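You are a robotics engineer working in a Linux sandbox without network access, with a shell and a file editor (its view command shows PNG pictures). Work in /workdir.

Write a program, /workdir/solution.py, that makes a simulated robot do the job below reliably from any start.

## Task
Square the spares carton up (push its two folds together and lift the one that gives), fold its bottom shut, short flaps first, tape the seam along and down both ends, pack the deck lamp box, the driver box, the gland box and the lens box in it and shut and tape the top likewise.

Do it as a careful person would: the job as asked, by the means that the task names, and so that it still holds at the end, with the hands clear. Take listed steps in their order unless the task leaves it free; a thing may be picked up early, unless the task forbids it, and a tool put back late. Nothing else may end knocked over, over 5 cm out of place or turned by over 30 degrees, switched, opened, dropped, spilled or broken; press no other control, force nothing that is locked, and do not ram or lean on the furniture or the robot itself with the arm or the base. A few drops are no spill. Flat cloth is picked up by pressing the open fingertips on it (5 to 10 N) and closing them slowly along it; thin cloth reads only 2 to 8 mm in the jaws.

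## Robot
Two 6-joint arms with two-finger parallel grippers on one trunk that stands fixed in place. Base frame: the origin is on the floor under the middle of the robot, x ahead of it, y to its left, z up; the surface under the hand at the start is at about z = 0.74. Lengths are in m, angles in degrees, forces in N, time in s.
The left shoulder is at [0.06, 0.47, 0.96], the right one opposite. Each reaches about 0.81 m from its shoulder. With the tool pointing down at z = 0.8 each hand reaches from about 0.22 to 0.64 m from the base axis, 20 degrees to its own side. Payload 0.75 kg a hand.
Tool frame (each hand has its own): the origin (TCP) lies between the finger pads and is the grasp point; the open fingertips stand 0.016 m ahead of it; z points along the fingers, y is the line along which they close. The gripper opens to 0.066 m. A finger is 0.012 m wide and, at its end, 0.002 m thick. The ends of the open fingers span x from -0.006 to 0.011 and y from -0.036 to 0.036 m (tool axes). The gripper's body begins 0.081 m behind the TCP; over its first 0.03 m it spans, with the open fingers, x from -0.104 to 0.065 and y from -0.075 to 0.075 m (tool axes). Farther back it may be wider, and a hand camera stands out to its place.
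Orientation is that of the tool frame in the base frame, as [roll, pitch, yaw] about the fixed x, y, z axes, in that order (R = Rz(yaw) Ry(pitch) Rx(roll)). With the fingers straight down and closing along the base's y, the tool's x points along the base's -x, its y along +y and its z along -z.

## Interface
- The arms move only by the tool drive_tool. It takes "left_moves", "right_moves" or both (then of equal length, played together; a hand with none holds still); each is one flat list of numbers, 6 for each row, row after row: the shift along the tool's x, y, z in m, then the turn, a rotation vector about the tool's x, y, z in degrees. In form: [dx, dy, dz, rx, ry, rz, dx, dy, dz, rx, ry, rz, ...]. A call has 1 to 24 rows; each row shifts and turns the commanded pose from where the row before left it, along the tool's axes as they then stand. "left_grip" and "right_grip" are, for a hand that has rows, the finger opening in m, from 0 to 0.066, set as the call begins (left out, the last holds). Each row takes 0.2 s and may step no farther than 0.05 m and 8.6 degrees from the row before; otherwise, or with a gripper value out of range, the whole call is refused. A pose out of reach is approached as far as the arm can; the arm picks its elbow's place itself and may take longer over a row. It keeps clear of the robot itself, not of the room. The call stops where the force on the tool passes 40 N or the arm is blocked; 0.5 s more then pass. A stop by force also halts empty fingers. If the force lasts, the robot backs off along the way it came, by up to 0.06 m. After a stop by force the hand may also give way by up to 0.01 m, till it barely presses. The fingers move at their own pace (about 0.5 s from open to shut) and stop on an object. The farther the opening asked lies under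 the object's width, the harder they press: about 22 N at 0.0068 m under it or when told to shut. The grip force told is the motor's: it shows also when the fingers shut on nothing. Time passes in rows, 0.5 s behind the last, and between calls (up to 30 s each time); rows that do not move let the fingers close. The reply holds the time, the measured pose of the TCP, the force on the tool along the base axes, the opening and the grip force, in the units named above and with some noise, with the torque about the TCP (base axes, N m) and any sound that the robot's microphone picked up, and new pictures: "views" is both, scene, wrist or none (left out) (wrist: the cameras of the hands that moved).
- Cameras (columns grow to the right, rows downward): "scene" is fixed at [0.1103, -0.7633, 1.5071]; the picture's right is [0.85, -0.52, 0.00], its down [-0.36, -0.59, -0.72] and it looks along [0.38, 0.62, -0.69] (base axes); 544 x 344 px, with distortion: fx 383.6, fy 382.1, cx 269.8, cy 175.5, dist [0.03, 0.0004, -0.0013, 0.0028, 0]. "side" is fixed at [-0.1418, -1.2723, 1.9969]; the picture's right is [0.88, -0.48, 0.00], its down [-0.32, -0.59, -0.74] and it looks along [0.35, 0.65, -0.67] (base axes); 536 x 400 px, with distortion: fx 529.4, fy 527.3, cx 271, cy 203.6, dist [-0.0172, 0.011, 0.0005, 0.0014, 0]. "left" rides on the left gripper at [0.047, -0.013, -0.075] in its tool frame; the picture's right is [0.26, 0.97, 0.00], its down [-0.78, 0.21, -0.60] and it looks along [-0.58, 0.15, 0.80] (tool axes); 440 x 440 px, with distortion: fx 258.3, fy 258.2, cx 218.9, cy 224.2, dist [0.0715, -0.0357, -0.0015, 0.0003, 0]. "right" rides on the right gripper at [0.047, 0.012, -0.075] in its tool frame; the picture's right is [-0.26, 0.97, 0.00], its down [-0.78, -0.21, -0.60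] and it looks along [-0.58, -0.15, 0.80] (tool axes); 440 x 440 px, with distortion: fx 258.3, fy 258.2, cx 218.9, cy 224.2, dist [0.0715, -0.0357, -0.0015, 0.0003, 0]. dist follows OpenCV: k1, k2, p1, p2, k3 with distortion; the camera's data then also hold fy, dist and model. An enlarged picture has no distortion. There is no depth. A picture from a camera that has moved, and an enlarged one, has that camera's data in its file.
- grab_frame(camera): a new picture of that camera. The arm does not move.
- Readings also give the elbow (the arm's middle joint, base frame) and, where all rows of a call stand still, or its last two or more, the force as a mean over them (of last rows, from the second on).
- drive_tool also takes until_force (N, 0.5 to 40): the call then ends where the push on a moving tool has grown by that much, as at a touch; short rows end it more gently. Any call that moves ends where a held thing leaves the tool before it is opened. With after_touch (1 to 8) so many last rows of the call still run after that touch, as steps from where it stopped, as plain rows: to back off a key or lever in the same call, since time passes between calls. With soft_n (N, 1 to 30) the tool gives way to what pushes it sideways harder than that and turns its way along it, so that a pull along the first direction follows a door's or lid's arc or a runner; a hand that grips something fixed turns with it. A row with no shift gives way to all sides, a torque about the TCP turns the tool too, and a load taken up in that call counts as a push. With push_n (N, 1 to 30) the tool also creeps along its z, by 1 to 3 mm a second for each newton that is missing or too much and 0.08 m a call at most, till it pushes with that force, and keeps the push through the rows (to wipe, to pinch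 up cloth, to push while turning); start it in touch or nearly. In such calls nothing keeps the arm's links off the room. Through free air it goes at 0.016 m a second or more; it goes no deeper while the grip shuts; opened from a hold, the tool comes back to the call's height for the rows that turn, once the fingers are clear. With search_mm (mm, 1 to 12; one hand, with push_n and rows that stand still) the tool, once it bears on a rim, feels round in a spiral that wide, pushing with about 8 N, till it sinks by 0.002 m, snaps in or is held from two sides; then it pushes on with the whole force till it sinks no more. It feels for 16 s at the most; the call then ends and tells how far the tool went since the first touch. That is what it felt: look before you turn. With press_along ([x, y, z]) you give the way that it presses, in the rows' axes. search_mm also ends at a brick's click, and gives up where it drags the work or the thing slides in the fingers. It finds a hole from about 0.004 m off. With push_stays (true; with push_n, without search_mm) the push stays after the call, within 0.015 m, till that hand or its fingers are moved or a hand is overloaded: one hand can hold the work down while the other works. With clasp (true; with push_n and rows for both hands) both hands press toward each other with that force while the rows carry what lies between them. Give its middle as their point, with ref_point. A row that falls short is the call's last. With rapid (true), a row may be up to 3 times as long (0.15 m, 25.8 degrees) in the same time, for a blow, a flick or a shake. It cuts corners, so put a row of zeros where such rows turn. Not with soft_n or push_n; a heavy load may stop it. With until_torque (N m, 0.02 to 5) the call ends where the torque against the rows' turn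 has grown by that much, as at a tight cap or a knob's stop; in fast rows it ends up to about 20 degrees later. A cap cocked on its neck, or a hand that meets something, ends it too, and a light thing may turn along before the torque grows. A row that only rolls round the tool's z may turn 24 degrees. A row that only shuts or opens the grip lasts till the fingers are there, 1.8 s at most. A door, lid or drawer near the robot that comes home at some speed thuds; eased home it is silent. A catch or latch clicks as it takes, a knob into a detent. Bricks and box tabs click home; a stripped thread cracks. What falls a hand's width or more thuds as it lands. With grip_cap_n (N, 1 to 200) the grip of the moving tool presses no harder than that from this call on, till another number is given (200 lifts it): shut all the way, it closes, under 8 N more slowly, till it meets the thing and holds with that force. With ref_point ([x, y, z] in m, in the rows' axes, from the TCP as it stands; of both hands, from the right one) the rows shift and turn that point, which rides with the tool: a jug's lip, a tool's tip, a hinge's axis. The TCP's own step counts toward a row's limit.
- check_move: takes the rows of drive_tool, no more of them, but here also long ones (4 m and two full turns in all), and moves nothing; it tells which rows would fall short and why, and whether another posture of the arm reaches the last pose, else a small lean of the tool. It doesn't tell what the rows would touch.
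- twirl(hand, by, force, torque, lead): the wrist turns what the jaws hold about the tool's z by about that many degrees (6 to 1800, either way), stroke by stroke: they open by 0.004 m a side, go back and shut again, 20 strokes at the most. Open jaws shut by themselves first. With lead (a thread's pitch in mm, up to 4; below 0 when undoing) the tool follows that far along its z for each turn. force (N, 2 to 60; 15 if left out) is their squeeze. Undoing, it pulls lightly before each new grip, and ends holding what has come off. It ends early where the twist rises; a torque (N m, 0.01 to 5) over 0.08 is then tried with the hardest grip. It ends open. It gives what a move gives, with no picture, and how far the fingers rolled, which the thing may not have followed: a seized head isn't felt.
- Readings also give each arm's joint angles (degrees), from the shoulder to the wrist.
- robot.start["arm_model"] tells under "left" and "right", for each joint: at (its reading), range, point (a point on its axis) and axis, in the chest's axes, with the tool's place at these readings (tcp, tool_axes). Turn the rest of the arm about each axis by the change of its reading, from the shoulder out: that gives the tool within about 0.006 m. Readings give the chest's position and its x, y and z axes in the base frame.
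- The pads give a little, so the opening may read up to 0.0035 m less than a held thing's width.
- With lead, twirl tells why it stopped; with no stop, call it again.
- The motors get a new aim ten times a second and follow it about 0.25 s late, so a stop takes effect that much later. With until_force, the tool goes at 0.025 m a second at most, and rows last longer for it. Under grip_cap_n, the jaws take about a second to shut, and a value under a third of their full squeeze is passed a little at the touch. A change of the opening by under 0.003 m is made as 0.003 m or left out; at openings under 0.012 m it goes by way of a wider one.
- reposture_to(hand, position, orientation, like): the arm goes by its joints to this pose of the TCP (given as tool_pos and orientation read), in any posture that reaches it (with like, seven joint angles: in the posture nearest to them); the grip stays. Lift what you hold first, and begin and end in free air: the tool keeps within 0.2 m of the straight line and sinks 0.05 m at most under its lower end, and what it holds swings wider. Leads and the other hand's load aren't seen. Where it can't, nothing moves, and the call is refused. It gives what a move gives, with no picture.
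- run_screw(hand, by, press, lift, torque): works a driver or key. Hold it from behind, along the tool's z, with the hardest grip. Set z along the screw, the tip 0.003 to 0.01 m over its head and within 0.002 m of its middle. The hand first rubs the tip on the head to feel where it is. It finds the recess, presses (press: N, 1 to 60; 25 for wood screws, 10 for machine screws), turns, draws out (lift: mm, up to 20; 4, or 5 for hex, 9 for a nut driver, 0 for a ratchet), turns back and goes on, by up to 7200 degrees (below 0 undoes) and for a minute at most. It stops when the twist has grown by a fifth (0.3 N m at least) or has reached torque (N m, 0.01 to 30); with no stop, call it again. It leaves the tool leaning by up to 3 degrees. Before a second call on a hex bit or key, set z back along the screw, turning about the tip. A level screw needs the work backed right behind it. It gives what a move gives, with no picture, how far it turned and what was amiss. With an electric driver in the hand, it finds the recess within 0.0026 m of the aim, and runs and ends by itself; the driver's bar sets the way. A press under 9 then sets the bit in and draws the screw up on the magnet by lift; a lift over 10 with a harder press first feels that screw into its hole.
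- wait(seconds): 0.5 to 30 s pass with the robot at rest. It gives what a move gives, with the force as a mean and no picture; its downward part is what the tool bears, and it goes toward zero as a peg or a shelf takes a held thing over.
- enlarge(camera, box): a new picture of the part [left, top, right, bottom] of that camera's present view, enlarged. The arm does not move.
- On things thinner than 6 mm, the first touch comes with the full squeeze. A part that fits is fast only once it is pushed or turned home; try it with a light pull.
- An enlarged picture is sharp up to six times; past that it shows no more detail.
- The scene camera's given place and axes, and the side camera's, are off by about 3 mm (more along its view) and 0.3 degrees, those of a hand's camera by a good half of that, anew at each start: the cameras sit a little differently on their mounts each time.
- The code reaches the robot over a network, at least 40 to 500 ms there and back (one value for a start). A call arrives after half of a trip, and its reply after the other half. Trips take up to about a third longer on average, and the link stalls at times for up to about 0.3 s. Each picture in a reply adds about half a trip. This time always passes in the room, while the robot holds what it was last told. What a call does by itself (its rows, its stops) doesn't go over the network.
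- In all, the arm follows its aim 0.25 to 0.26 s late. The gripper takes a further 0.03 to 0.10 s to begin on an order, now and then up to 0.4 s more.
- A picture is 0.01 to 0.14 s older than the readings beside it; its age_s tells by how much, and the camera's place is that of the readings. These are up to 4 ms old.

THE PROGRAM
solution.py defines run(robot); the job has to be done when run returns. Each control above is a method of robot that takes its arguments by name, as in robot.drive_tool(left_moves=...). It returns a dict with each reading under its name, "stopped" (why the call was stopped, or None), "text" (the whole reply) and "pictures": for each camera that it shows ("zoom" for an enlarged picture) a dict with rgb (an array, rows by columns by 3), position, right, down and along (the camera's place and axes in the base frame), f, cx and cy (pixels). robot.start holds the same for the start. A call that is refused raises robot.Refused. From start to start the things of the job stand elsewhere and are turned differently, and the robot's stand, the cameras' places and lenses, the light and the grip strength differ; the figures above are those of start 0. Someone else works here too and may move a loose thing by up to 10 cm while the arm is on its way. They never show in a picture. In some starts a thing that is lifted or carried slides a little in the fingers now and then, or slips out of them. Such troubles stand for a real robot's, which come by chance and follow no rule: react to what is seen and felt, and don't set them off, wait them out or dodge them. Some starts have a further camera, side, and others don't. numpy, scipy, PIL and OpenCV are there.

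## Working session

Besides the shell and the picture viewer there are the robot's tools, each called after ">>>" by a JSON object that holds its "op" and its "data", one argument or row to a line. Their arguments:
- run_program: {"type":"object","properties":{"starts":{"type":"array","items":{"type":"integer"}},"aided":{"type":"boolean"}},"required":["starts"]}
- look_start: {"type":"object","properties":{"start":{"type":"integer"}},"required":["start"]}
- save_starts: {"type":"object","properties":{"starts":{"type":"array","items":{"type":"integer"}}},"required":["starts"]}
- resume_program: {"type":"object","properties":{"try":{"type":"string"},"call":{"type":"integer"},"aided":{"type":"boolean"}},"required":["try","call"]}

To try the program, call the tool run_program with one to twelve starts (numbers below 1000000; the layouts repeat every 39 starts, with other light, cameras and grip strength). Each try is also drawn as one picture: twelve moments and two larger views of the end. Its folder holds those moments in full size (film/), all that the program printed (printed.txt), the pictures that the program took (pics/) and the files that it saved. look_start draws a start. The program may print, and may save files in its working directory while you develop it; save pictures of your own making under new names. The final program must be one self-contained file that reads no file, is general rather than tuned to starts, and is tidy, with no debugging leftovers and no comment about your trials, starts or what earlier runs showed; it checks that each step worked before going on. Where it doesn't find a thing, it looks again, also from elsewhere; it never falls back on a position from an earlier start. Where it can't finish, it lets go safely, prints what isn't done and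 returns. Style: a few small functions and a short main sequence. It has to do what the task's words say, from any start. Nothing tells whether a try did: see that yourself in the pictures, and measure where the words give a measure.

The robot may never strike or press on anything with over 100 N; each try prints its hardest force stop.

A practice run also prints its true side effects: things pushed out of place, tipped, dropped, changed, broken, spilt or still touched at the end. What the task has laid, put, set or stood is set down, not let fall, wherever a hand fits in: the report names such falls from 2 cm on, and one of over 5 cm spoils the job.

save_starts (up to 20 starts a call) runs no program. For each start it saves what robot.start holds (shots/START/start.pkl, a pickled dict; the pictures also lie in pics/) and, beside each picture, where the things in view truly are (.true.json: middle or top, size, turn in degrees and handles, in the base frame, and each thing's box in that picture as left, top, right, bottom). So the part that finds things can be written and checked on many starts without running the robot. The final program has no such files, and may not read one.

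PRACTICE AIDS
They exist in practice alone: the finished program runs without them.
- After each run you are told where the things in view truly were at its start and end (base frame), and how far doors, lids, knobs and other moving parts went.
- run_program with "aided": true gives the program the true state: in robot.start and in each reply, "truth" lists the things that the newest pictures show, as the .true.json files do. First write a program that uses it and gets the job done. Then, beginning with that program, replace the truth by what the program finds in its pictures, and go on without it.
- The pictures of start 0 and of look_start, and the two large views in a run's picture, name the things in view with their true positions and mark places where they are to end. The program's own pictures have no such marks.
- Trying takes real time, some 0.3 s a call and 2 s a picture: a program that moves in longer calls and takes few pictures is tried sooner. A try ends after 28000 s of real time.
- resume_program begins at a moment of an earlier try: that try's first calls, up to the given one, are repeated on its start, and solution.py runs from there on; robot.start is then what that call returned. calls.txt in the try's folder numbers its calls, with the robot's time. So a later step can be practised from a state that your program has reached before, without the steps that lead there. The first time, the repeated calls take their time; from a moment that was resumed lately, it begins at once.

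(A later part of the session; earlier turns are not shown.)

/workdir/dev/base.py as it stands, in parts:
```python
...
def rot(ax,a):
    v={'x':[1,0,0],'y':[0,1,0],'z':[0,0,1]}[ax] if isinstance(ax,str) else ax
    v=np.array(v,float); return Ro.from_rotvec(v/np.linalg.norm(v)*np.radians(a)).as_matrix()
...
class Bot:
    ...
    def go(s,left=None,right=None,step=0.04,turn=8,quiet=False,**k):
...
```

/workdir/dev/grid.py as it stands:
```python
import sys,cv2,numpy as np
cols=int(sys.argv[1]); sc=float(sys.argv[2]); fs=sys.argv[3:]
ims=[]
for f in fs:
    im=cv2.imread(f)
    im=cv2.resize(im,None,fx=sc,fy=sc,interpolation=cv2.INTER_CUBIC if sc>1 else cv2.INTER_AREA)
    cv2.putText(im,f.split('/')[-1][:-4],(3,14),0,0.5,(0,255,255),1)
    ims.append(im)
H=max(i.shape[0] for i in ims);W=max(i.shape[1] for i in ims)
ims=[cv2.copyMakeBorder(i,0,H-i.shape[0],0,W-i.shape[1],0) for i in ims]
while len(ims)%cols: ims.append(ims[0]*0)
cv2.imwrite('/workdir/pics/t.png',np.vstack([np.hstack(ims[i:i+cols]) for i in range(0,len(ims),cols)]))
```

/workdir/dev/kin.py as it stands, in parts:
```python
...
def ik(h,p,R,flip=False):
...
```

```bash
cd /workdir; cat >> dev/base.py <<'EOF'
def aim(az,el,roll=0):
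    """tool pointing toward azimuth az, el degrees below horizontal; -x side up"""
    return rot('z',az)@rot('y',90+el)@rot('z',roll)
def truth(r):
    return {t['name'].replace('spares carton ',''):t for t in r.get('truth',[])}
def show(r):
    T=truth(r)
    print('   ',' | '.join('%s %s'%(''.join(w[0] for w in k.split()),v['now']) for k,v in sorted(T.items()) if 'now' in v), {k:T['spares carton'][k] for k in ('centre','yaw','tilt')} if 'spares carton' in T else '')
EOF
cat > dev/mk.sh <<'EOF'
#!/bin/bash
cd /workdir; (sed '/^if __name__/,$d' dev/kin.py; cat dev/base.py; cat) > solution.py
EOF
chmod +x dev/mk.sh; dev/mk.sh <<'EOF'
def run(robot):
    b=Bot(robot); b.cams=robot.start['pictures']
    def tip(h,p,R):
        q=np.array(p)-0.016*R[:,2]
        j=ik(h,q,R); assert j is not None,(h,p)
        return q,R
    RL=aim(-90,55); RR=aim(90,48)
    print(ik('left',*tip('left',[0.38,-0.06,0.75],RL)),ik('right',*tip('right',[0.38,-0.45,0.75],RR)))
    b.go(left=tip('left',[0.38,-0.045,0.88],RL),right=tip('right',[0.38,-0.46,0.88],RR))
    r=b.go(left=tip('left',[0.38,-0.045,0.775],RL),right=tip('right',[0.38,-0.46,0.775],RR),views='both')
    for z in (0.765,0.757,0.75,0.745,0.74):
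        r=b.go(left=tip('left',[0.38,-0.045,z],RL),right=tip('right',[0.38,-0.46,z],RR))
    r=b.go(left=tip('left',[0.38,-0.065,z],RL),right=tip('right',[0.38,-0.435,z],RR),views='both'); show(r)
    for y in (-0.428,-0.42,-0.41,-0.40,-0.39,-0.38):
        r=b.go(right=tip('right',[0.38,y,z+0.002],RR),step=0.005,views='scene'); show(r); print(r['left_ft_force'])
        if r['stopped']: break
EOF
```

```text
(no output)
```

>>> {"op": "run_program", "data": {
  "starts": [10],
  "aided": true
}}

```text
start 10: the program ran to its end; ended at 14 s after 12 calls; force stops 1, the hardest at 40 N; side effects: wj carton back is still touched; wj carton left is still touched; picture: runs/006_start10/film.png
truly, at the start (base frame, m): spares carton middle [0.38, -0.175, 0.742], turned -90.0 degrees; deck lamp box middle [0.283, 0.039, 0.761], turned -50.0 degrees; spares carton inside top [0.335, -0.175, 0.818], turned -90.0 degrees; driver box middle [0.468, 0.174, 0.755], turned -34.0 degrees; gland box middle [0.332, 0.234, 0.756], turned 122.0 degrees; lens box middle [0.59, 0.064, 0.753], turned 79.0 degrees; spares carton left bottom flap middle [0.295, -0.14, 0.748], turned to 0.0 degrees (shut 90.0, open 0.0); spares carton left wall middle [0.38, -0.14, 0.748], turned to 2.0 degrees (shut 90.0, open 0.0); spares carton front bottom flap middle [0.291, -0.175, 0.742], turned to 0.0 degrees (shut 90.0, open 0.0); spares carton left top flap middle [0.465, -0.14, 0.748], turned to 0.0 degrees (shut 90.0, open 0.0); spares carton back bottom flap middle [0.291, -0.325, 0.751], turned to 0.0 degrees (shut 90.0, open 0.0); spares carton front top flap middle [0.469, -0.175, 0.742], turned to 0.0 degrees (shut 90.0, open 0.0); spares carton back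 wall middle [0.38, -0.325, 0.751], turned to 178.0 degrees (shut 90.0, open 0.0); spares carton right bottom flap middle [0.295, -0.36, 0.744], turned to -0.0 degrees (shut 90.0, open 0.0); spares carton right wall middle [0.38, -0.36, 0.744], turned to 2.0 degrees (shut 90.0, open 0.0); spares carton back top flap middle [0.469, -0.325, 0.751], turned to 0.0 degrees (shut 90.0, open 0.0)
truly, at the end (base frame, m): spares carton middle [0.382, -0.173, 0.742], turned -90.0 degrees; deck lamp box middle [0.283, 0.039, 0.761], turned -50.0 degrees; spares carton inside top [0.337, -0.173, 0.818], turned -90.0 degrees; driver box middle [0.468, 0.174, 0.755], turned -34.0 degrees; gland box middle [0.332, 0.234, 0.756], turned 122.0 degrees; lens box middle [0.59, 0.064, 0.753], turned 79.0 degrees; spares carton left wall middle [0.381, -0.138, 0.748], turned to 2.0 degrees (shut 90.0, open 0.0); spares carton right wall middle [0.383, -0.358, 0.744], turned to 2.0 degrees (shut 90.0, open 0.0); spares carton right top flap middle [0.468, -0.357, 0.744], turned to -0.0 degrees (shut 90.0, open 0.0); spares carton left top flap middle [0.466, -0.137, 0.748], turned to 0.0 degrees (shut 90.0, open 0.0); spares carton left bottom flap middle [0.297, -0.138, 0.748], turned to 0.0 degrees (shut 90.0, open 0.0); spares carton back wall middle [0.383, -0.323, 0.751], turned to 178.0 degrees (shut 90.0, open 0.0); spares carton back top flap middle [0.472, -0.322, 0.751], turned to 0.0 degrees (shut 90.0, open 0.0); spares carton right bottom flap middle [0.298, -0.359, 0.744], turned to 0.0 degrees (shut 90.0, open 0.0); spares carton front top flap middle [0.471, -0.172, 0.742], turned to 0.0 degrees (shut 90.0, open 0.0); spares carton front bottom flap middle [0.293, -0.174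, 0.742], turned to 0.1 degrees (shut 90.0, open 0.0)
truly, parts that move: spares carton left bottom flap turns from 90 (shut) to 0 (open) degrees: 0 at the start, 0 to 0 on the way, 0 at the end; spares carton left wall turns from 90 (shut) to 0 (open) degrees: 2 at the start, 2 to 2 on the way, 2 at the end; spares carton front bottom flap turns from 90 (shut) to 0 (open) degrees: 0 at the start, 0 to 0.1 on the way, 0.1 at the end; spares carton left top flap turns from 90 (shut) to 0 (open) degrees: 0 at the start, 0 to 0 on the way, 0 at the end; spares carton back bottom flap turns from 90 (shut) to 0 (open) degrees: 0 at the start, 0 to 0 on the way, 0 at the end; spares carton front top flap turns from 90 (shut) to 0 (open) degrees: 0 at the start, 0 to 0 on the way, 0 at the end; spares carton back wall turns from 90 (shut) to 0 (open) degrees: 178 at the start, 178 to 178 on the way, 178 at the end; spares carton right bottom flap turns from 90 (shut) to 0 (open) degrees: -0 at the start, -0 to -0 on the way, 0 at the end
 w 0.066 
t 6.0 right [ 0.3813 -0.4667  0.7724] err [0.0013 0.004  0.0035] [ 0.9 -0.4  0.2] F [-2.1, -0.2, 4.8] w 0.0658 
t 6.8 left [ 0.3799 -0.0359  0.7694] err [-0.0001 -0.0001  0.0063] [-0.4 -0.3 -0.1] F [-0.7, 2.3, 1.1] w 0.066 
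t 6.8 right [ 0.3812 -0.464   0.7689] err [0.0012 0.0067 0.007 ] [ 1.3 -0.6  0.7] F [-4.4, 4.0, 11.9] w 0.0658 
t 7.6 left [ 0.3793 -0.0352  0.7626] err [-0.0007  0.0006  0.0045] [-0.1 -0.1 -0. ] F [-3.5, 4.2, 1.9] w 0.066 
t 7.6 right [ 0.3816 -0.4637  0.7657] err [0.0016 0.007  0.0088] [ 1.3 -1.2  1. ] F [-8.8, 1.4, 18.8] w 0.0655 
t 8.3 left [ 0.3798 -0.0355  0.7604] err [-0.0002  0.0003  0.0073] [-0.3 -0.2 -0.1] F [-4.6, 6.5, 6.0] w 0.066 
t 8.3 right [ 0.3836 -0.464   0.7645] err [0.0036 0.0067 0.0126] [ 1.3 -2.   1.3] F [-11.4, 1.6, 24.0] w 0.0653 
t 9.1 left [ 0.385  -0.0535  0.7606] err [0.005  0.0023 0.0075] [-0.5 -0.7  0.5] F [-3.7, 8.0, 4.3] w 0.066 
t 9.1 right [ 0.389  -0.4457  0.76  ] err [0.009  0.     0.0081] [ 0.7 -2.5  0.5] F [1.7, -5.3, 12.2] w 0.066 
    btf 0.0 | bw 178.0 | ftf 0.0 | lbf 0.0 | ltf 0.0 | lw 2.0 | rbf -0.0 | rtf -0.0 | rw 2.0 {'centre': [0.38, -0.177, 0.742], 'yaw': -90.0, 'tilt': 0}
t 10.2 right [ 0.3889 -0.4456  0.7596] err [ 0.0089 -0.0069  0.0057] [ 0.3 -2.1 -0.4] F [4.1, -15.0, 9.8] w 0.0655 
    btf 0.0 | bw 178.0 | ftf 0.0 | lbf 0.0 | ltf 0.0 | lw 2.0 | rbf -0.0 | rtf -0.0 | rw 2.0 {'centre': [0.38, -0.177, 0.742], 'yaw': -90.0, 'tilt': 0}
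[-3.8, 10.9, 8.1]
t 11.2 right [ 0.389  -0.4453  0.7592] err [ 0.009  -0.0146  0.0053] [ 0.  -2.1 -1.1] F [1.5, -24.3, 14.4] w 0.066 
    btf 0.0 | bw 178.0 | fbf 0.1 | ftf 0.0 | lbf 0.0 | ltf 0.0 | lw 2.0 | rbf 0.0 | rtf -0.0 | rw 2.0 {'centre': [0.38, -0.176, 0.742], 'yaw': -90.0, 'tilt': 0}
[-5.4, 13.0, 11.7]
t 12.4 right [ 0.3908 -0.4427  0.7598] err [ 0.0108 -0.022   0.0059] [-0.6 -2.5 -1.5] F [0.8, -32.2, 15.3] w 0.066 
    btf 0.0 | bw 178.0 | fbf 0.1 | ftf 0.0 | lbf 0.0 | ltf 0.0 | lw 2.0 | rbf 0.0 | rtf -0.0 | rw 2.0 {'centre': [0.381, -0.174, 0.742], 'yaw': -90.0, 'tilt': 0}
[-7.0, 19.3, 15.1]
t 13.8 right [ 0.3915 -0.4429  0.7607] err [ 0.0115 -0.0322  0.0068] [-0.7 -2.8 -2.6] F [-0.9, -1.9, 4.8] w 0.066 stopped in row 2 (right hand): the force on the tool passed its limit at 40 N (the readings are from after the stop); the commanded pose is now the measured one
    btf 0.0 | bw 178.0 | fbf 0.1 | ftf 0.0 | lbf 0.0 | ltf 0.0 | lw 2.0 | rbf 0.0 | rtf -0.0 | rw 2.0 {'centre': [0.382, -0.173, 0.742], 'yaw': -90.0, 'tilt': 0}
[-2.8, 6.8, 7.8]
```

```bash
cd /workdir/runs/006_start10; ls pics | grep png; python3 /workdir/dev/grid.py 3 1.1 $(ls pics/*_right.png | tail -1) $(ls pics/*_left.png | tail -1) $(ls pics/*_scene.png | tail -1); head -12 printed.txt
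```

```text
000_left.png
000_right.png
000_scene.png
000_side.png
002_left.png
002_right.png
002_scene.png
008_left.png
008_right.png
008_scene.png
009_scene.png
010_scene.png
011_scene.png
012_scene.png
[ 51.7748  51.5941  73.6252  40.9252  32.8046 -68.9118] [ -21.2329   32.7282  121.3777   48.9812   55.7568 -150.5002]
t 3.2 left [ 0.3782 -0.0333  0.8978] err [-0.0018  0.0025  0.0047] [ 0.1 -0.2  0. ] F [-4.3, 4.0, -0.5] w 0.066 
t 3.2 right [ 0.3784 -0.4663  0.8917] err [-0.0016  0.0044 -0.0002] [ 0.8  0.2 -0.2] F [-4.2, 1.8, -0.4] w 0.066 
t 4.4 left [ 0.3812 -0.0371  0.7971] err [ 0.0012 -0.0013  0.009 ] [-0.6 -0.6 -0.2] F [1.1, -0.6, 2.1] w 0.066 
t 4.4 right [ 0.3831 -0.4677  0.7911] err [0.0031 0.003  0.0042] [ 1.  -0.2 -0. ] F [1.4, -1.3, 1.1] w 0.066 
t 5.2 left [ 0.3803 -0.0362  0.7847] err [ 0.0003 -0.0004  0.0066] [-0.4 -0.3 -0.1] F [-1.2, 1.8, 1.9] w 0.066 
t 5.2 right [ 0.3815 -0.4672  0.7798] err [0.0015 0.0035 0.0029] [ 1.  -0.1  0. ] F [-0.6, -0.8, 2.1] w 0.066 
t 6.0 left [ 0.3803 -0.0362  0.7766] err [ 0.0003 -0.0004  0.0065] [-0.4 -0.3 -0.1] F [-1.8, 2.1, 2.7] w 0.066 
t 6.0 right [ 0.3813 -0.4667  0.7724] err [0.0013 0.004  0.0035] [ 0.9 -0.4  0.2] F [-2.1, -0.2, 4.8] w 0.0658 
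t 6.8 left [ 0.3799 -0.0359  0.7694] err [-0.0001 -0.0001  0.0063] [-0.4 -0.3 -0.1] F [-0.7, 2.3, 1.1] w 0.066 
t 6.8 right [ 0.3812 -0.464   0.7689] err [0.0012 0.0067 0.007 ] [ 1.3 -0.6  0.7] F [-4.4, 4.0, 11.9] w 0.0658 
t 7.6 left [ 0.3793 -0.0352  0.7626] err [-0.0007  0.0006  0.0045] [-0.1 -0.1 -0. ] F [-3.5, 4.2, 1.9] w 0.066 
```

View /workdir/pics/t.png

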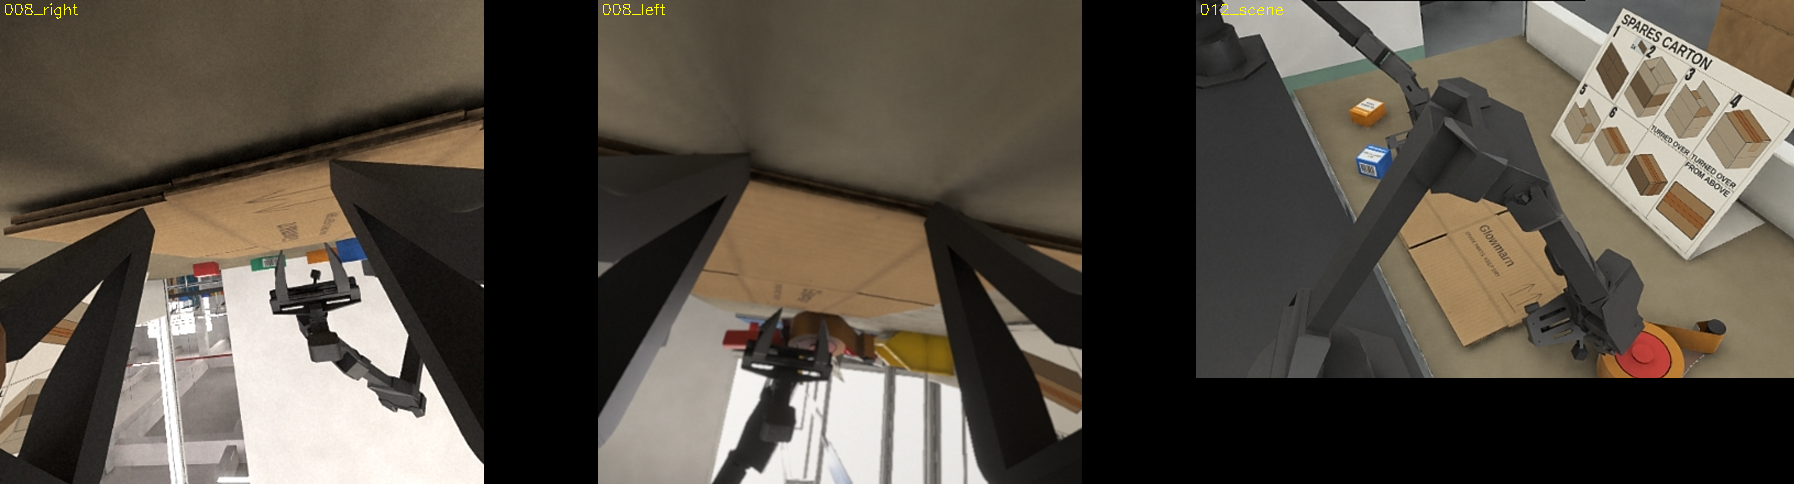

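View /workdir/runs/006_start10/film.png

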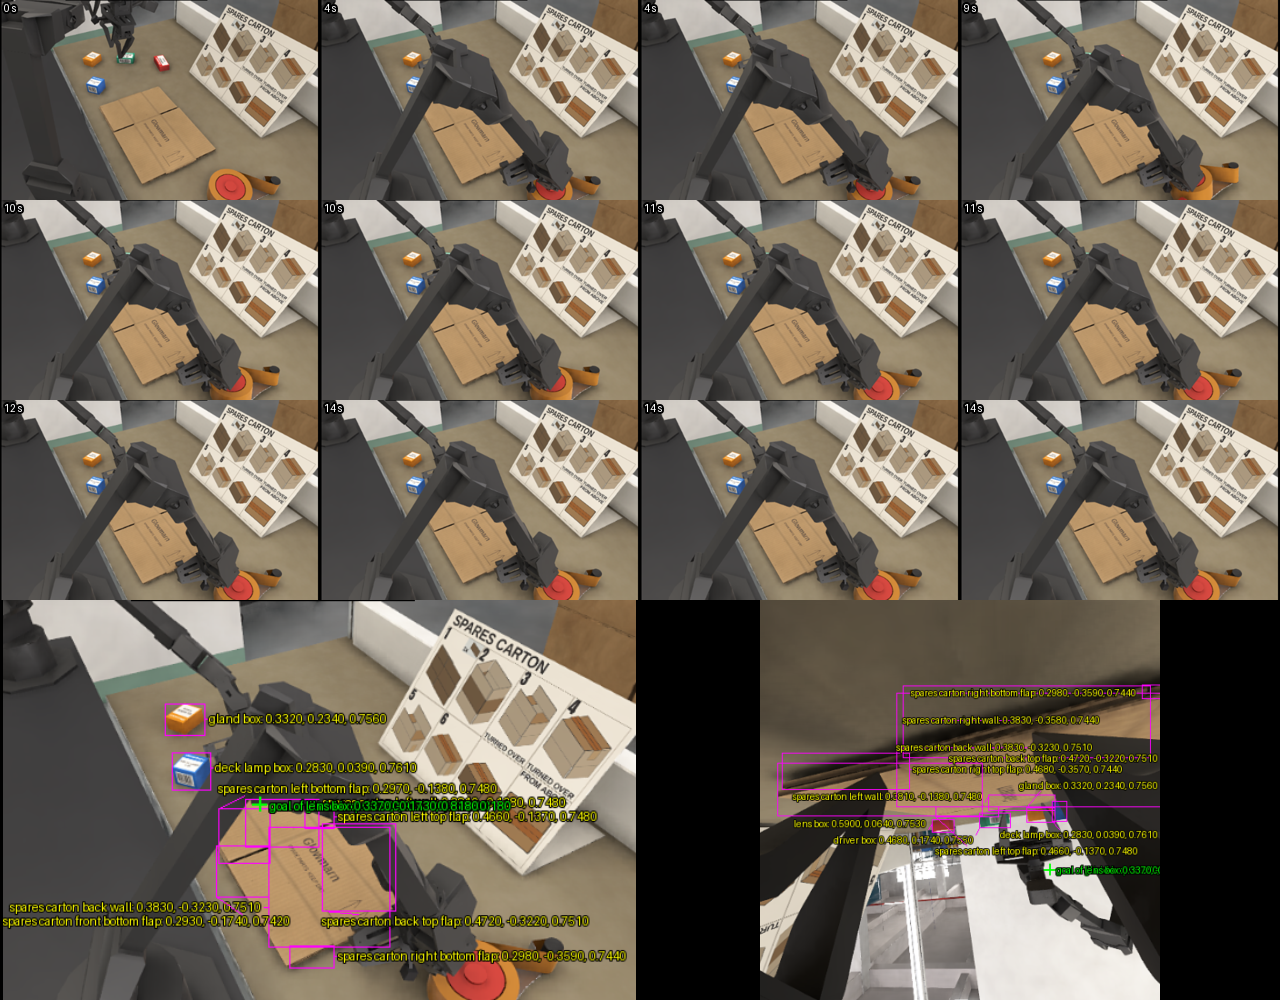

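```bash
cd /workdir; cat >> dev/base.py <<'EOF'
_log=open('log.txt','w')
def print(*a):
    _log.write(' '.join(str(x) for x in a)+'\n'); _log.flush()
def tip(p,R): return np.array(p,float)-0.016*R[:,2],R
EOF
dev/mk.sh <<'EOF'
def run(robot):
    b=Bot(robot); b.cams=robot.start['pictures']
    RL=aim(-90,55); RR=aim(90,75)
    b.go(left=tip([0.38,-0.045,0.88],RL),right=tip([0.38,-0.45,0.88],RR))
    r=b.go(left=tip([0.38,-0.045,0.765],RL),right=tip([0.38,-0.45,0.765],RR))
    for z in (0.755,0.748,0.744,0.74):
        r=b.go(left=tip([0.38,-0.045,z],RL),right=tip([0.38,-0.45,z+0.002],RR))
    r=b.go(left=tip([0.38,-0.068,z],RL),right=tip([0.38,-0.432,z+0.002],RR),views='wrist'); show(r)
    r=b.go(right=tip([0.38,-0.42,z+0.002],RR),step=0.005); show(r); print(r['left_ft_force'])
    for a in (4,7,10,15,20,30,40,50,60,70,80,90):
        y=-0.285+0.015-0.15*np.cos(np.radians(a)); z=0.738+0.15*np.sin(np.radians(a))
        r=b.go(right=tip([0.38,y,z],RR),step=0.01,views='scene' if a in (4,10,20,40,60,90) else 'none'); show(r); print(r['left_ft_force'])
        if r['stopped']: break
EOF
```

```text
(no output)
```

>>> {"op": "run_program", "data": {
  "starts": [10],
  "aided": true
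}}

```text
start 10: the program ran to its end; ended at 22 s after 20 calls; force stops 0; side effects: wj carton right is still touched; wj carton back is still touched; wj carton left is still touched; picture: runs/007_start10/film.png
truly, at the start (base frame, m): spares carton middle [0.38, -0.175, 0.742], turned -90.0 degrees; deck lamp box middle [0.283, 0.039, 0.761], turned -50.0 degrees; spares carton inside top [0.335, -0.175, 0.818], turned -90.0 degrees; driver box middle [0.468, 0.174, 0.755], turned -34.0 degrees; gland box middle [0.332, 0.234, 0.756], turned 122.0 degrees; lens box middle [0.59, 0.064, 0.753], turned 79.0 degrees; spares carton left bottom flap middle [0.295, -0.14, 0.748], turned to 0.0 degrees (shut 90.0, open 0.0); spares carton left wall middle [0.38, -0.14, 0.748], turned to 2.0 degrees (shut 90.0, open 0.0); spares carton front bottom flap middle [0.291, -0.175, 0.742], turned to 0.0 degrees (shut 90.0, open 0.0); spares carton left top flap middle [0.465, -0.14, 0.748], turned to 0.0 degrees (shut 90.0, open 0.0); spares carton back bottom flap middle [0.291, -0.325, 0.751], turned to 0.0 degrees (shut 90.0, open 0.0); spares carton front top flap middle [0.469, -0.175, 0.742], turned to 0.0 degrees (shut 90.0, open 0.0); spares carton back wall middle [0.38, -0.325, 0.751], turned to 178.0 degrees (shut 90.0, open 0.0); spares carton right bottom flap middle [0.295, -0.36, 0.744], turned to -0.0 degrees (shut 90.0, open 0.0); spares carton right wall middle [0.38, -0.36, 0.744], turned to 2.0 degrees (shut 90.0, open 0.0); spares carton back top flap middle [0.469, -0.325, 0.751], turned to 0.0 degrees (shut 90.0, open 0.0)
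truly, at the end (base frame, m): spares carton middle [0.391, -0.177, 0.742], turned -90.0 degrees; deck lamp box middle [0.283, 0.039, 0.761], turned -50.0 degrees; spares carton inside top [0.347, -0.177, 0.819], turned -90.0 degrees; driver box middle [0.468, 0.174, 0.755], turned -34.0 degrees; gland box middle [0.332, 0.234, 0.756], turned 122.0 degrees; lens box middle [0.59, 0.064, 0.753], turned 79.0 degrees; spares carton left wall middle [0.392, -0.072, 0.819], turned to 84.3 degrees (shut 90.0, open 0.0); spares carton right wall middle [0.391, -0.296, 0.818], turned to 84.3 degrees (shut 90.0, open 0.0); spares carton left top flap middle [0.477, -0.073, 0.818], turned to 0.0 degrees (shut 90.0, open 0.0); spares carton left bottom flap middle [0.307, -0.072, 0.819], turned to 0.0 degrees (shut 90.0, open 0.0); spares carton back wall middle [0.392, -0.192, 0.895], turned to 95.7 degrees (shut 90.0, open 0.0); spares carton right bottom flap middle [0.306, -0.296, 0.819], turned to 0.0 degrees (shut 90.0, open 0.0); spares carton right top flap middle [0.476, -0.296, 0.818], turned to -0.0 degrees (shut 90.0, open 0.0); spares carton back bottom flap middle [0.303, -0.191, 0.895], turned to 0.0 degrees (shut 90.0, open 0.0); spares carton back top flap middle [0.481, -0.192, 0.894], turned to 0.0 degrees (shut 90.0, open 0.0); spares carton front top flap middle [0.48, -0.177, 0.742], turned to 0.4 degrees (shut 90.0, open 0.0)
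truly, parts that move: spares carton left bottom flap turns from 90 (shut) to 0 (open) degrees: 0 at the start, 0 to 0 on the way, 0 at the end; spares carton left wall turns from 90 (shut) to 0 (open) degrees: 2 at the start, 2 to 84.3 on the way, 84.3 at the end; spares carton front bottom flap turns from 90 (shut) to 0 (open) degrees: 0 at the start, 0 to 0.1 on the way, 0.1 at the end; spares carton left top flap turns from 90 (shut) to 0 (open) degrees: 0 at the start, 0 to 0 on the way, 0 at the end; spares carton back bottom flap turns from 90 (shut) to 0 (open) degrees: 0 at the start, 0 to 0 on the way, 0 at the end; spares carton front top flap turns from 90 (shut) to 0 (open) degrees: 0 at the start, 0 to 0.4 on the way, 0.4 at the end; spares carton back wall turns from 90 (shut) to 0 (open) degrees: 178 at the start, 95.7 to 178 on the way, 95.7 at the end; spares carton right bottom flap turns from 90 (shut) to 0 (open) degrees: -0 at the start, -0 to -0 on the way, 0 at the end
```

```bash
cd /workdir/runs/$(ls /workdir/runs | tail -1); cat log.txt;  python3 /workdir/dev/grid.py 3 1 $(ls pics/*_scene.png | tail -6)
```

```text
t 3.0 left [ 0.3781 -0.0336  0.8976] err [-0.0019  0.0022  0.0045] [ 0.2 -0.1  0.2] F [-4.2, 4.0, -0.6] w 0.066 
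t 3.0 right [ 0.3774 -0.45    0.8951] err [-0.0026  0.0041 -0.0004] [0.9 0.  0.1] F [-4.8, 0.6, -1.1] w 0.066 
t 4.2 left [ 0.3815 -0.0378  0.7876] err [ 0.0015 -0.002   0.0095] [-0.4 -0.7 -0. ] F [1.3, -0.6, 2.0] w 0.066 
t 4.2 right [ 0.3837 -0.4504  0.7848] err [0.0037 0.0037 0.0043] [ 1.1 -0.5  0.1] F [2.1, -1.0, 1.3] w 0.066 
t 4.9 left [ 0.381  -0.0374  0.777 ] err [ 0.001  -0.0016  0.0089] [-0.4 -0.6  0. ] F [-0.6, -1.0, 2.6] w 0.066 
t 4.9 right [ 0.3833 -0.4502  0.776 ] err [0.0033 0.0039 0.0035] [ 1.1 -0.3  0. ] F [0.9, -0.3, 2.3] w 0.066 
t 5.7 left [ 0.3796 -0.0362  0.7674] err [-0.0004 -0.0004  0.0063] [-0.1 -0.3 -0.1] F [-1.2, 2.2, 2.4] w 0.066 
t 5.7 right [ 0.3834 -0.4503  0.7687] err [0.0034 0.0038 0.0032] [ 1.1 -0.4 -0. ] F [0.3, -1.3, 1.9] w 0.066 
t 6.5 left [ 0.3799 -0.0362  0.7636] err [-0.0001 -0.0004  0.0065] [-0.2 -0.2 -0. ] F [-1.4, 2.3, 1.7] w 0.066 
t 6.5 right [ 0.3833 -0.4498  0.7647] err [0.0033 0.0043 0.0032] [ 1.1 -0.4 -0.1] F [-0.4, -0.7, 1.7] w 0.066 
t 7.3 left [ 0.3796 -0.0361  0.7608] err [-0.0004 -0.0003  0.0077] [-0.1 -0.2 -0.1] F [-3.9, 7.1, 5.6] w 0.066 
t 7.3 right [ 0.3831 -0.4503  0.76  ] err [0.0031 0.0038 0.0025] [ 1.1 -0.4 -0. ] F [1.5, -0.8, 1.5] w 0.066 
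t 8.0 left [ 0.3881 -0.0499  0.7609] err [0.0081 0.0089 0.0078] [ 0.3 -1.  -0.3] F [-8.2, 23.4, 13.6] w 0.066 
t 8.0 right [ 0.3842 -0.4432  0.7585] err [ 0.0042 -0.0071  0.001 ] [ 0.3 -0.9  0.9] F [0.7, -14.4, 3.5] w 0.066 
    btf 0.0 | bw 178.0 | fbf 0.1 | lbf 0.0 | ltf 0.0 | lw 2.0 | rbf -0.0 | rtf -0.0 | rw 2.0 {'centre': [0.388, -0.172, 0.742], 'yaw': -90.0, 'tilt': 0}
t 9.3 right [ 0.3847 -0.4417  0.7586] err [ 0.0047 -0.0176  0.0011] [-0.3 -1.4  1.8] F [-1.0, -29.4, 13.3] w 0.066 
    btf 0.0 | bw 178.0 | fbf 0.1 | lbf 0.0 | ltf 0.0 | lw 2.0 | rbf 0.0 | rtf -0.0 | rw 2.0 {'centre': [0.388, -0.172, 0.742], 'yaw': -90.0, 'tilt': 0}
[-7.4, 25.8, 14.5]
t 10.1 right [ 0.3848 -0.4414  0.7592] err [ 0.0048 -0.0176 -0.0047] [-0.6 -1.5  2. ] F [4.1, -25.4, -1.1] w 0.0658 
    bbf 0.0 | btf 0.0 | bw 178.0 | fbf 0.1 | lbf 0.0 | ltf 0.0 | lw 2.0 | rbf 0.0 | rw 2.0 {'centre': [0.388, -0.172, 0.742], 'yaw': -90.0, 'tilt': 0}
[-7.3, 25.5, 14.4]
t 10.9 right [ 0.3842 -0.4409  0.7653] err [ 0.0042 -0.0179 -0.0064] [-0.8 -1.2  1.9] F [3.8, -25.5, -3.7] w 0.0658 
    bbf 0.0 | btf 0.0 | bw 175.7 | fbf 0.1 | lbf 0.0 | ltf 0.0 | lw 4.4 | rbf 0.0 | rw 4.4 {'centre': [0.388, -0.172, 0.742], 'yaw': -90.0, 'tilt': 0}
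[-7.9, 25.9, 14.5]
t 11.7 right [ 0.3836 -0.4402  0.7733] err [ 0.0036 -0.0183 -0.0062] [-0.9 -1.   1.6] F [2.4, -26.4, -1.8] w 0.0658 
    bbf 0.0 | btf 0.0 | bw 172.5 | fbf 0.1 | lbf 0.0 | ltf 0.0 | lw 7.6 | rbf 0.0 | rw 7.6 {'centre': [0.388, -0.172, 0.742], 'yaw': -90.0, 'tilt': 0}
[-8.6, 26.0, 15.0]
t 12.7 right [ 0.383  -0.4377  0.7866] err [ 0.003  -0.0187 -0.0057] [-0.9 -0.8  1.4] F [2.0, -25.9, -0.3] w 0.066 
    bbf 0.0 | btf 0.0 | bw 167.3 | fbf 0.1 | lbf 0.0 | ltf 0.0 | lw 12.8 | rbf 0.0 | rw 12.7 {'centre': [0.388, -0.172, 0.742], 'yaw': -90.0, 'tilt': 0}
[-7.7, 27.5, 17.8]
t 13.6 right [ 0.3825 -0.4343  0.8007] err [ 0.0025 -0.0192 -0.0041] [-0.9 -0.9  1.1] F [0.3, -25.5, 2.9] w 0.0658 
    bbf 0.0 | btf 0.0 | bw 161.7 | fbf 0.1 | ftf 0.0 | lbf 0.0 | ltf 0.0 | lw 18.4 | rbf 0.0 | rw 18.4 {'centre': [0.388, -0.172, 0.742], 'yaw': -90.0, 'tilt': 0}
[-7.2, 26.3, 15.4]
t 14.9 right [ 0.3834 -0.4229  0.8262] err [ 0.0034 -0.0189 -0.0023] [-0.9 -0.8  0.4] F [-2.6, -23.2, 7.1] w 0.066 
    bbf 0.0 | btf 0.0 | bw 150.6 | fbf 0.1 | ftf 0.0 | lbf 0.0 | ltf 0.0 | lw 29.5 | rbf 0.0 | rw 29.4 {'centre': [0.388, -0.172, 0.742], 'yaw': -90.0, 'tilt': 0}
[-7.9, 29.4, 24.3]
t 16.1 right [ 0.3846 -0.4052  0.8516] err [ 0.0046 -0.0162  0.0017] [-0.6 -1.2 -0.1] F [-3.0, -20.1, 12.4] w 0.0658 
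    bbf 0.0 | btf 0.0 | bw 138.7 | fbf 0.1 | lbf 0.0 | ltf 0.0 | lw 41.4 | rbf 0.0 | rtf -0.0 | rw 41.3 {'centre': [0.388, -0.173, 0.742], 'yaw': -90.0, 'tilt': 0}
[-7.4, 28.0, 16.9]
t 17.3 right [ 0.3863 -0.3825  0.873 ] err [ 0.0063 -0.0119  0.0046] [-0.1 -1.6 -0.3] F [-1.2, -15.9, 11.7] w 0.0658 
    bbf 0.0 | btf 0.0 | bw 126.6 | fbf 0.1 | lbf 0.0 | ltf 0.0 | lw 53.5 | rbf 0.0 | rtf -0.0 | rw 53.5 {'centre': [0.389, -0.173, 0.742], 'yaw': -90.0, 'tilt': 0}
[-7.7, 24.4, 15.2]
t 18.4 right [ 0.3869 -0.3566  0.889 ] err [ 0.0069 -0.0075  0.0056] [ 0.5 -1.6 -0.5] F [0.1, -10.5, 12.1] w 0.066 
    bbf 0.0 | btf 0.0 | bw 114.7 | fbf 0.1 | lbf 0.0 | ltf 0.0 | lw 65.4 | rbf 0.0 | rtf -0.0 | rw 65.4 {'centre': [0.389, -0.174, 0.742], 'yaw': -90.0, 'tilt': 0}
[-6.7, 23.7, 12.8]
t 19.7 right [ 0.3866 -0.3286  0.9002] err [ 0.0066 -0.0032  0.0058] [ 0.9 -1.4 -0.6] F [1.5, -4.4, 9.7] w 0.066 
    bbf 0.0 | btf 0.0 | bw 102.5 | fbf 0.1 | lbf 0.0 | ltf 0.0 | lw 77.5 | rbf 0.0 | rtf -0.0 | rw 77.5 {'centre': [0.388, -0.177, 0.742], 'yaw': -90.0, 'tilt': 0}
[-3.0, 15.4, 7.8]
t 20.8 right [ 0.3849 -0.3145  0.9042] err [ 0.0049 -0.0143  0.003 ] [-0.4 -0.9 -0.7] F [-2.7, -15.2, 3.2] w 0.066 
    bbf 0.0 | btf 0.0 | bw 96.1 | fbf 0.1 | lbf 0.0 | ltf 0.0 | lw 83.9 | rbf 0.0 | rtf -0.0 | rw 83.9 {'centre': [0.386, -0.181, 0.742], 'yaw': -90.0, 'tilt': 0}
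[-5.2, 17.0, 7.6]
t 22.0 right [ 0.3906 -0.3082  0.9048] err [ 0.0106 -0.0341  0.0013] [-2.2 -1.  -1.5] F [-4.1, -31.7, 6.5] w 0.0658 
    bbf 0.0 | btf 0.0 | bw 95.7 | ftf 0.4 | lbf 0.0 | ltf 0.0 | lw 84.3 | rbf 0.0 | rtf -0.0 | rw 84.3 {'centre': [0.391, -0.177, 0.742], 'yaw': -90.0, 'tilt': 0}
[-5.0, 26.3, 8.8]
```

View /workdir/pics/t.png

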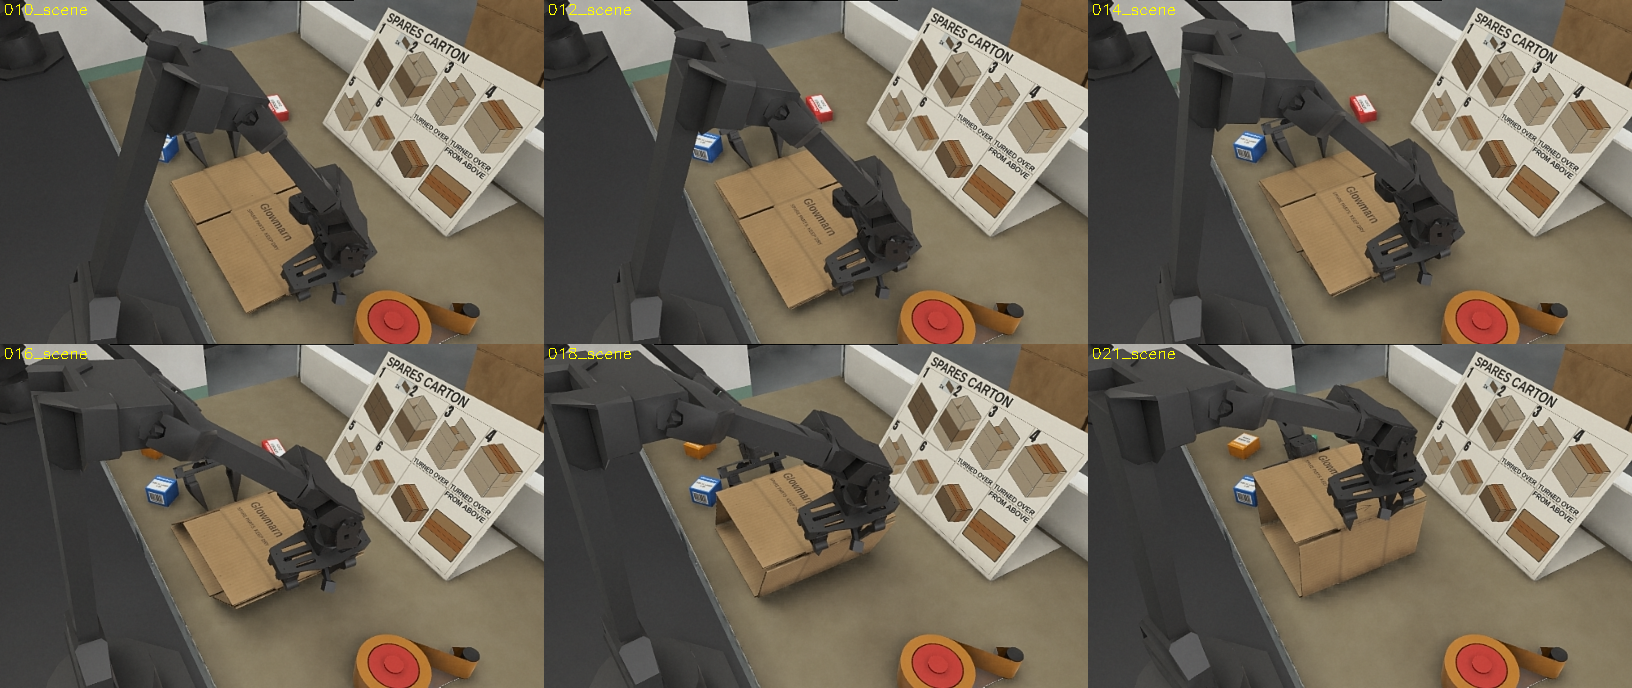

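```bash
cd /workdir; dev/mk.sh <<'EOF'
def run(robot):
    b=Bot(robot); b.cams=robot.start['pictures']
    RL=aim(-90,55); RR=aim(90,75)
    b.cmd['left']=tip([0.38,-0.068,0.74],RL)
    def at(a,back=0.010):
        y=-0.285+back-0.15*np.cos(np.radians(a)); z=0.738+0.15*np.sin(np.radians(a))
        return tip([0.38,y,z],RR)
    b.cmd['right']=at(80,0.015)
    for a in (70,60,50,40,30,20):
        r=b.go(right=at(a,-0.005),step=0.01); show(r)
    r=b.go(right=at(20,-0.04),step=0.01); show(r)
    r=robot.wait(seconds=3); show(r)
    r=robot.grab_frame(camera='scene'); show(r)
EOF
```

```text
(no output)
```

>>> {"op": "resume_program", "data": {
  "try": "007_start10",
  "call": 19,
  "aided": true
}}

```text
start 10: the program ran to its end; ended at 33 s after 9 calls; force stops 0; side effects: wj carton left is still touched; picture: runs/008_start10/film.png
truly, at the start (base frame, m): spares carton middle [0.38, -0.175, 0.742], turned -90.0 degrees; deck lamp box middle [0.283, 0.039, 0.761], turned -50.0 degrees; spares carton inside top [0.335, -0.175, 0.818], turned -90.0 degrees; driver box middle [0.468, 0.174, 0.755], turned -34.0 degrees; gland box middle [0.332, 0.234, 0.756], turned 122.0 degrees; lens box middle [0.59, 0.064, 0.753], turned 79.0 degrees; spares carton left bottom flap middle [0.295, -0.14, 0.748], turned to 0.0 degrees (shut 90.0, open 0.0); spares carton left wall middle [0.38, -0.14, 0.748], turned to 2.0 degrees (shut 90.0, open 0.0); spares carton front bottom flap middle [0.291, -0.175, 0.742], turned to 0.0 degrees (shut 90.0, open 0.0); spares carton left top flap middle [0.465, -0.14, 0.748], turned to 0.0 degrees (shut 90.0, open 0.0); spares carton back bottom flap middle [0.291, -0.325, 0.751], turned to 0.0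 degrees (shut 90.0, open 0.0); spares carton front top flap middle [0.469, -0.175, 0.742], turned to 0.0 degrees (shut 90.0, open 0.0); spares carton back wall middle [0.38, -0.325, 0.751], turned to 178.0 degrees (shut 90.0, open 0.0); spares carton right bottom flap middle [0.295, -0.36, 0.744], turned to -0.0 degrees (shut 90.0, open 0.0); spares carton right wall middle [0.38, -0.36, 0.744], turned to 2.0 degrees (shut 90.0, open 0.0); spares carton back top flap middle [0.469, -0.325, 0.751], turned to 0.0 degrees (shut 90.0, open 0.0)
truly, at the end (base frame, m): spares carton middle [0.385, -0.181, 0.742], turned -89.0 degrees; deck lamp box middle [0.283, 0.039, 0.761], turned -50.0 degrees; spares carton inside top [0.34, -0.182, 0.818], turned -89.0 degrees; driver box middle [0.468, 0.174, 0.755], turned -34.0 degrees; gland box middle [0.332, 0.234, 0.756], turned 122.0 degrees; lens box middle [0.59, 0.064, 0.753], turned 79.0 degrees; spares carton left wall middle [0.384, -0.14, 0.773], turned to 21.2 degrees (shut 90.0, open 0.0); spares carton right wall middle [0.389, -0.362, 0.769], turned to 21.2 degrees (shut 90.0, open 0.0); spares carton left bottom flap middle [0.299, -0.142, 0.773], turned to 0.0 degrees (shut 90.0, open 0.0); spares carton left top flap middle [0.469, -0.139, 0.773], turned to 0.0 degrees (shut 90.0, open 0.0); red tape gun middle [0.404, -0.586, 0.769], turned 10.0 degrees; spares carton right bottom flap middle [0.304, -0.363, 0.769], turned to 0.0 degrees (shut 90.0, open 0.0); spares carton right top flap middle [0.474, -0.36, 0.769], turned to -0.0 degrees (shut 90.0, open 0.0); spares carton back wall middle [0.388, -0.321, 0.8], turned to 158.8 degrees (shut 90.0, open 0.0); spares carton front bottom flap middle [0.296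, -0.183, 0.742], turned to 0.1 degrees (shut 90.0, open 0.0); spares carton front top flap middle [0.474, -0.179, 0.742], turned to 0.1 degrees (shut 90.0, open 0.0)
truly, parts that move: spares carton left bottom flap turns from 90 (shut) to 0 (open) degrees: 0 at the start, 0 to 0 on the way, 0 at the end; spares carton left wall turns from 90 (shut) to 0 (open) degrees: 2 at the start, 2 to 83.9 on the way, 21.2 at the end; spares carton front bottom flap turns from 90 (shut) to 0 (open) degrees: 0 at the start, 0 to 0.1 on the way, 0.1 at the end; spares carton left top flap turns from 90 (shut) to 0 (open) degrees: 0 at the start, 0 to 0 on the way, 0 at the end; spares carton back bottom flap turns from 90 (shut) to 0 (open) degrees: 0 at the start, 0 to 0 on the way, 0 at the end; spares carton front top flap turns from 90 (shut) to 0 (open) degrees: 0 at the start, 0 to 0.1 on the way, 0.1 at the end; spares carton back wall turns from 90 (shut) to 0 (open) degrees: 178 at the start, 96.1 to 178 on the way, 158.8 at the end; spares carton right bottom flap turns from 90 (shut) to 0 (open) degrees: -0 at the start, -0 to -0 on the way, 0 at the end
```

```bash
cd /workdir/runs/$(ls /workdir/runs | tail -1); cat log.txt; cat calls.txt | tail -3
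```

```text
t 22.4 right [ 0.3846 -0.3443  0.8978] err [0.0046 0.0011 0.0034] [ 0.6 -0.6 -0.1] F [5.1, -2.7, 6.8] w 0.066 
    bbf 0.0 | btf 0.0 | bw 106.6 | fbf 0.1 | lbf 0.0 | ltf 0.0 | lw 73.4 | rbf 0.0 | rtf -0.0 | rw 73.4 {'centre': [0.385, -0.181, 0.742], 'yaw': -89.0, 'tilt': 0}
t 23.6 right [ 0.3833 -0.3676  0.8888] err [0.0033 0.0015 0.0054] [ 0.6 -0.8  0.1] F [1.8, -1.5, 3.7] w 0.066 
    bbf 0.0 | btf 0.0 | bw 115.7 | fbf 0.1 | lbf 0.0 | ltf 0.0 | lw 64.3 | rbf 0.0 | rtf -0.0 | rw 64.3 {'centre': [0.385, -0.182, 0.742], 'yaw': -89.0, 'tilt': 0}
t 24.8 right [ 0.3827 -0.3899  0.8755] err [0.0027 0.0007 0.0071] [ 0.5 -1.   0.3] F [0.4, -3.1, 6.5] w 0.0658 
    bbf 0.0 | btf 0.0 | bw 125.4 | fbf 0.1 | lbf 0.0 | ltf 0.0 | lw 54.6 | rbf 0.0 | rtf -0.0 | rw 54.6 {'centre': [0.385, -0.182, 0.742], 'yaw': -89.0, 'tilt': 0}
t 25.9 right [ 0.3835 -0.4101  0.8572] err [ 0.0035 -0.0011  0.0073] [ 0.2 -1.2  0.7] F [0.8, -7.7, 8.7] w 0.0658 
    bbf 0.0 | btf 0.0 | bw 135.8 | fbf 0.1 | lbf 0.0 | ltf 0.0 | lw 44.2 | rbf 0.0 | rtf -0.0 | rw 44.2 {'centre': [0.385, -0.182, 0.742], 'yaw': -89.0, 'tilt': 0}
t 27.1 right [ 0.3842 -0.4277  0.8342] err [ 0.0042 -0.0037  0.0057] [-0.1 -1.2  1.1] F [0.4, -10.7, 8.9] w 0.066 
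    bbf 0.0 | btf 0.0 | bw 147.2 | fbf 0.1 | lbf 0.0 | ltf 0.0 | lw 32.9 | rbf 0.0 | rtf -0.0 | rw 32.9 {'centre': [0.385, -0.181, 0.742], 'yaw': -89.0, 'tilt': 0}
t 28.3 right [ 0.3843 -0.4397  0.8098] err [ 0.0043 -0.0046  0.005 ] [-0.2 -1.3  1.4] F [1.7, -10.3, 6.6] w 0.066 
    bbf 0.0 | btf 0.0 | bw 157.9 | fbf 0.1 | lbf 0.0 | ltf 0.0 | lw 22.2 | rbf 0.0 | rtf -0.0 | rw 22.2 {'centre': [0.385, -0.18, 0.742], 'yaw': -89.0, 'tilt': 0}
t 29.7 right [ 0.3786 -0.4644  0.8048] err [-0.0014  0.0057  0.    ] [0.9 0.  0. ] F [-4.6, 1.0, 0.3] w 0.066 
    bw 158.8 | fbf 0.1 | ftf 0.1 | lbf 0.0 | ltf 0.0 | lw 21.2 | rbf 0.0 | rtf -0.0 | rw 21.2 {'centre': [0.385, -0.181, 0.742], 'yaw': -89.0, 'tilt': 0}
    bw 158.8 | fbf 0.1 | ftf 0.1 | lbf 0.0 | ltf 0.0 | lw 21.2 | rbf 0.0 | rtf -0.0 | rw 21.2 {'centre': [0.385, -0.181, 0.742], 'yaw': -89.0, 'tilt': 0}
    bbf 0.0 | bw 158.8 | fbf 0.1 | ftf 0.1 | lbf 0.0 | ltf 0.0 | lw 21.2 | rbf 0.0 | rw 21.2 {'centre': [0.385, -0.181, 0.742], 'yaw': -89.0, 'tilt': 0}
26 29.7 s drive_tool
27 33.2 s wait
28 33.3 s grab_frame
```

```bash
cd /workdir; dev/mk.sh <<'EOF'
def run(robot):
    b=Bot(robot); b.cams=robot.start['pictures']
    RL=aim(-90,55); RR=aim(90,75)
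    b.cmd['left']=tip([0.38,-0.068,0.74],RL)
    def at(a,back=0.010,r=0.15):
        y=-0.285+back-r*np.cos(np.radians(a)); z=0.738+r*np.sin(np.radians(a))
        return tip([0.38,y,z],RR)
    b.cmd['right']=at(80,0.015)
    r=b.go(right=tip([0.38,-0.47,0.9],RR),step=0.045); show(r)
    for i in range(3): r=robot.wait(seconds=1); show(r)
    a0=truth(r)['left wall']['now']
    RL=aim(-90,42)
    r=b.go(left=tip([0.385,-0.068,0.748],RL))
    RR=aim(90,60)
    b.go(right=at(a0-8,-0.02))
    for a in list(range(int(a0),90,15))+[90]:
        r=b.go(right=at(a,-0.003,0.14),step=0.02,quiet=True); show(r)
    r=b.go(left=tip([0.385,-0.01,0.76],RL)); show(r)
    r=b.go(left=tip([0.385,0.1,0.95],RL)); show(r)
    for a in (100,110,120,130):
        r=b.go(right=at(a,-0.003,0.135),step=0.02,views='scene'); show(r)
    r=b.go(right=tip([0.38,-0.42,0.95],RR),step=0.045); show(r)
    for i in range(3): r=robot.wait(seconds=2); show(r)
    r=robot.grab_frame(camera='scene'); show(r)
EOF
```

```text
(no output)
```

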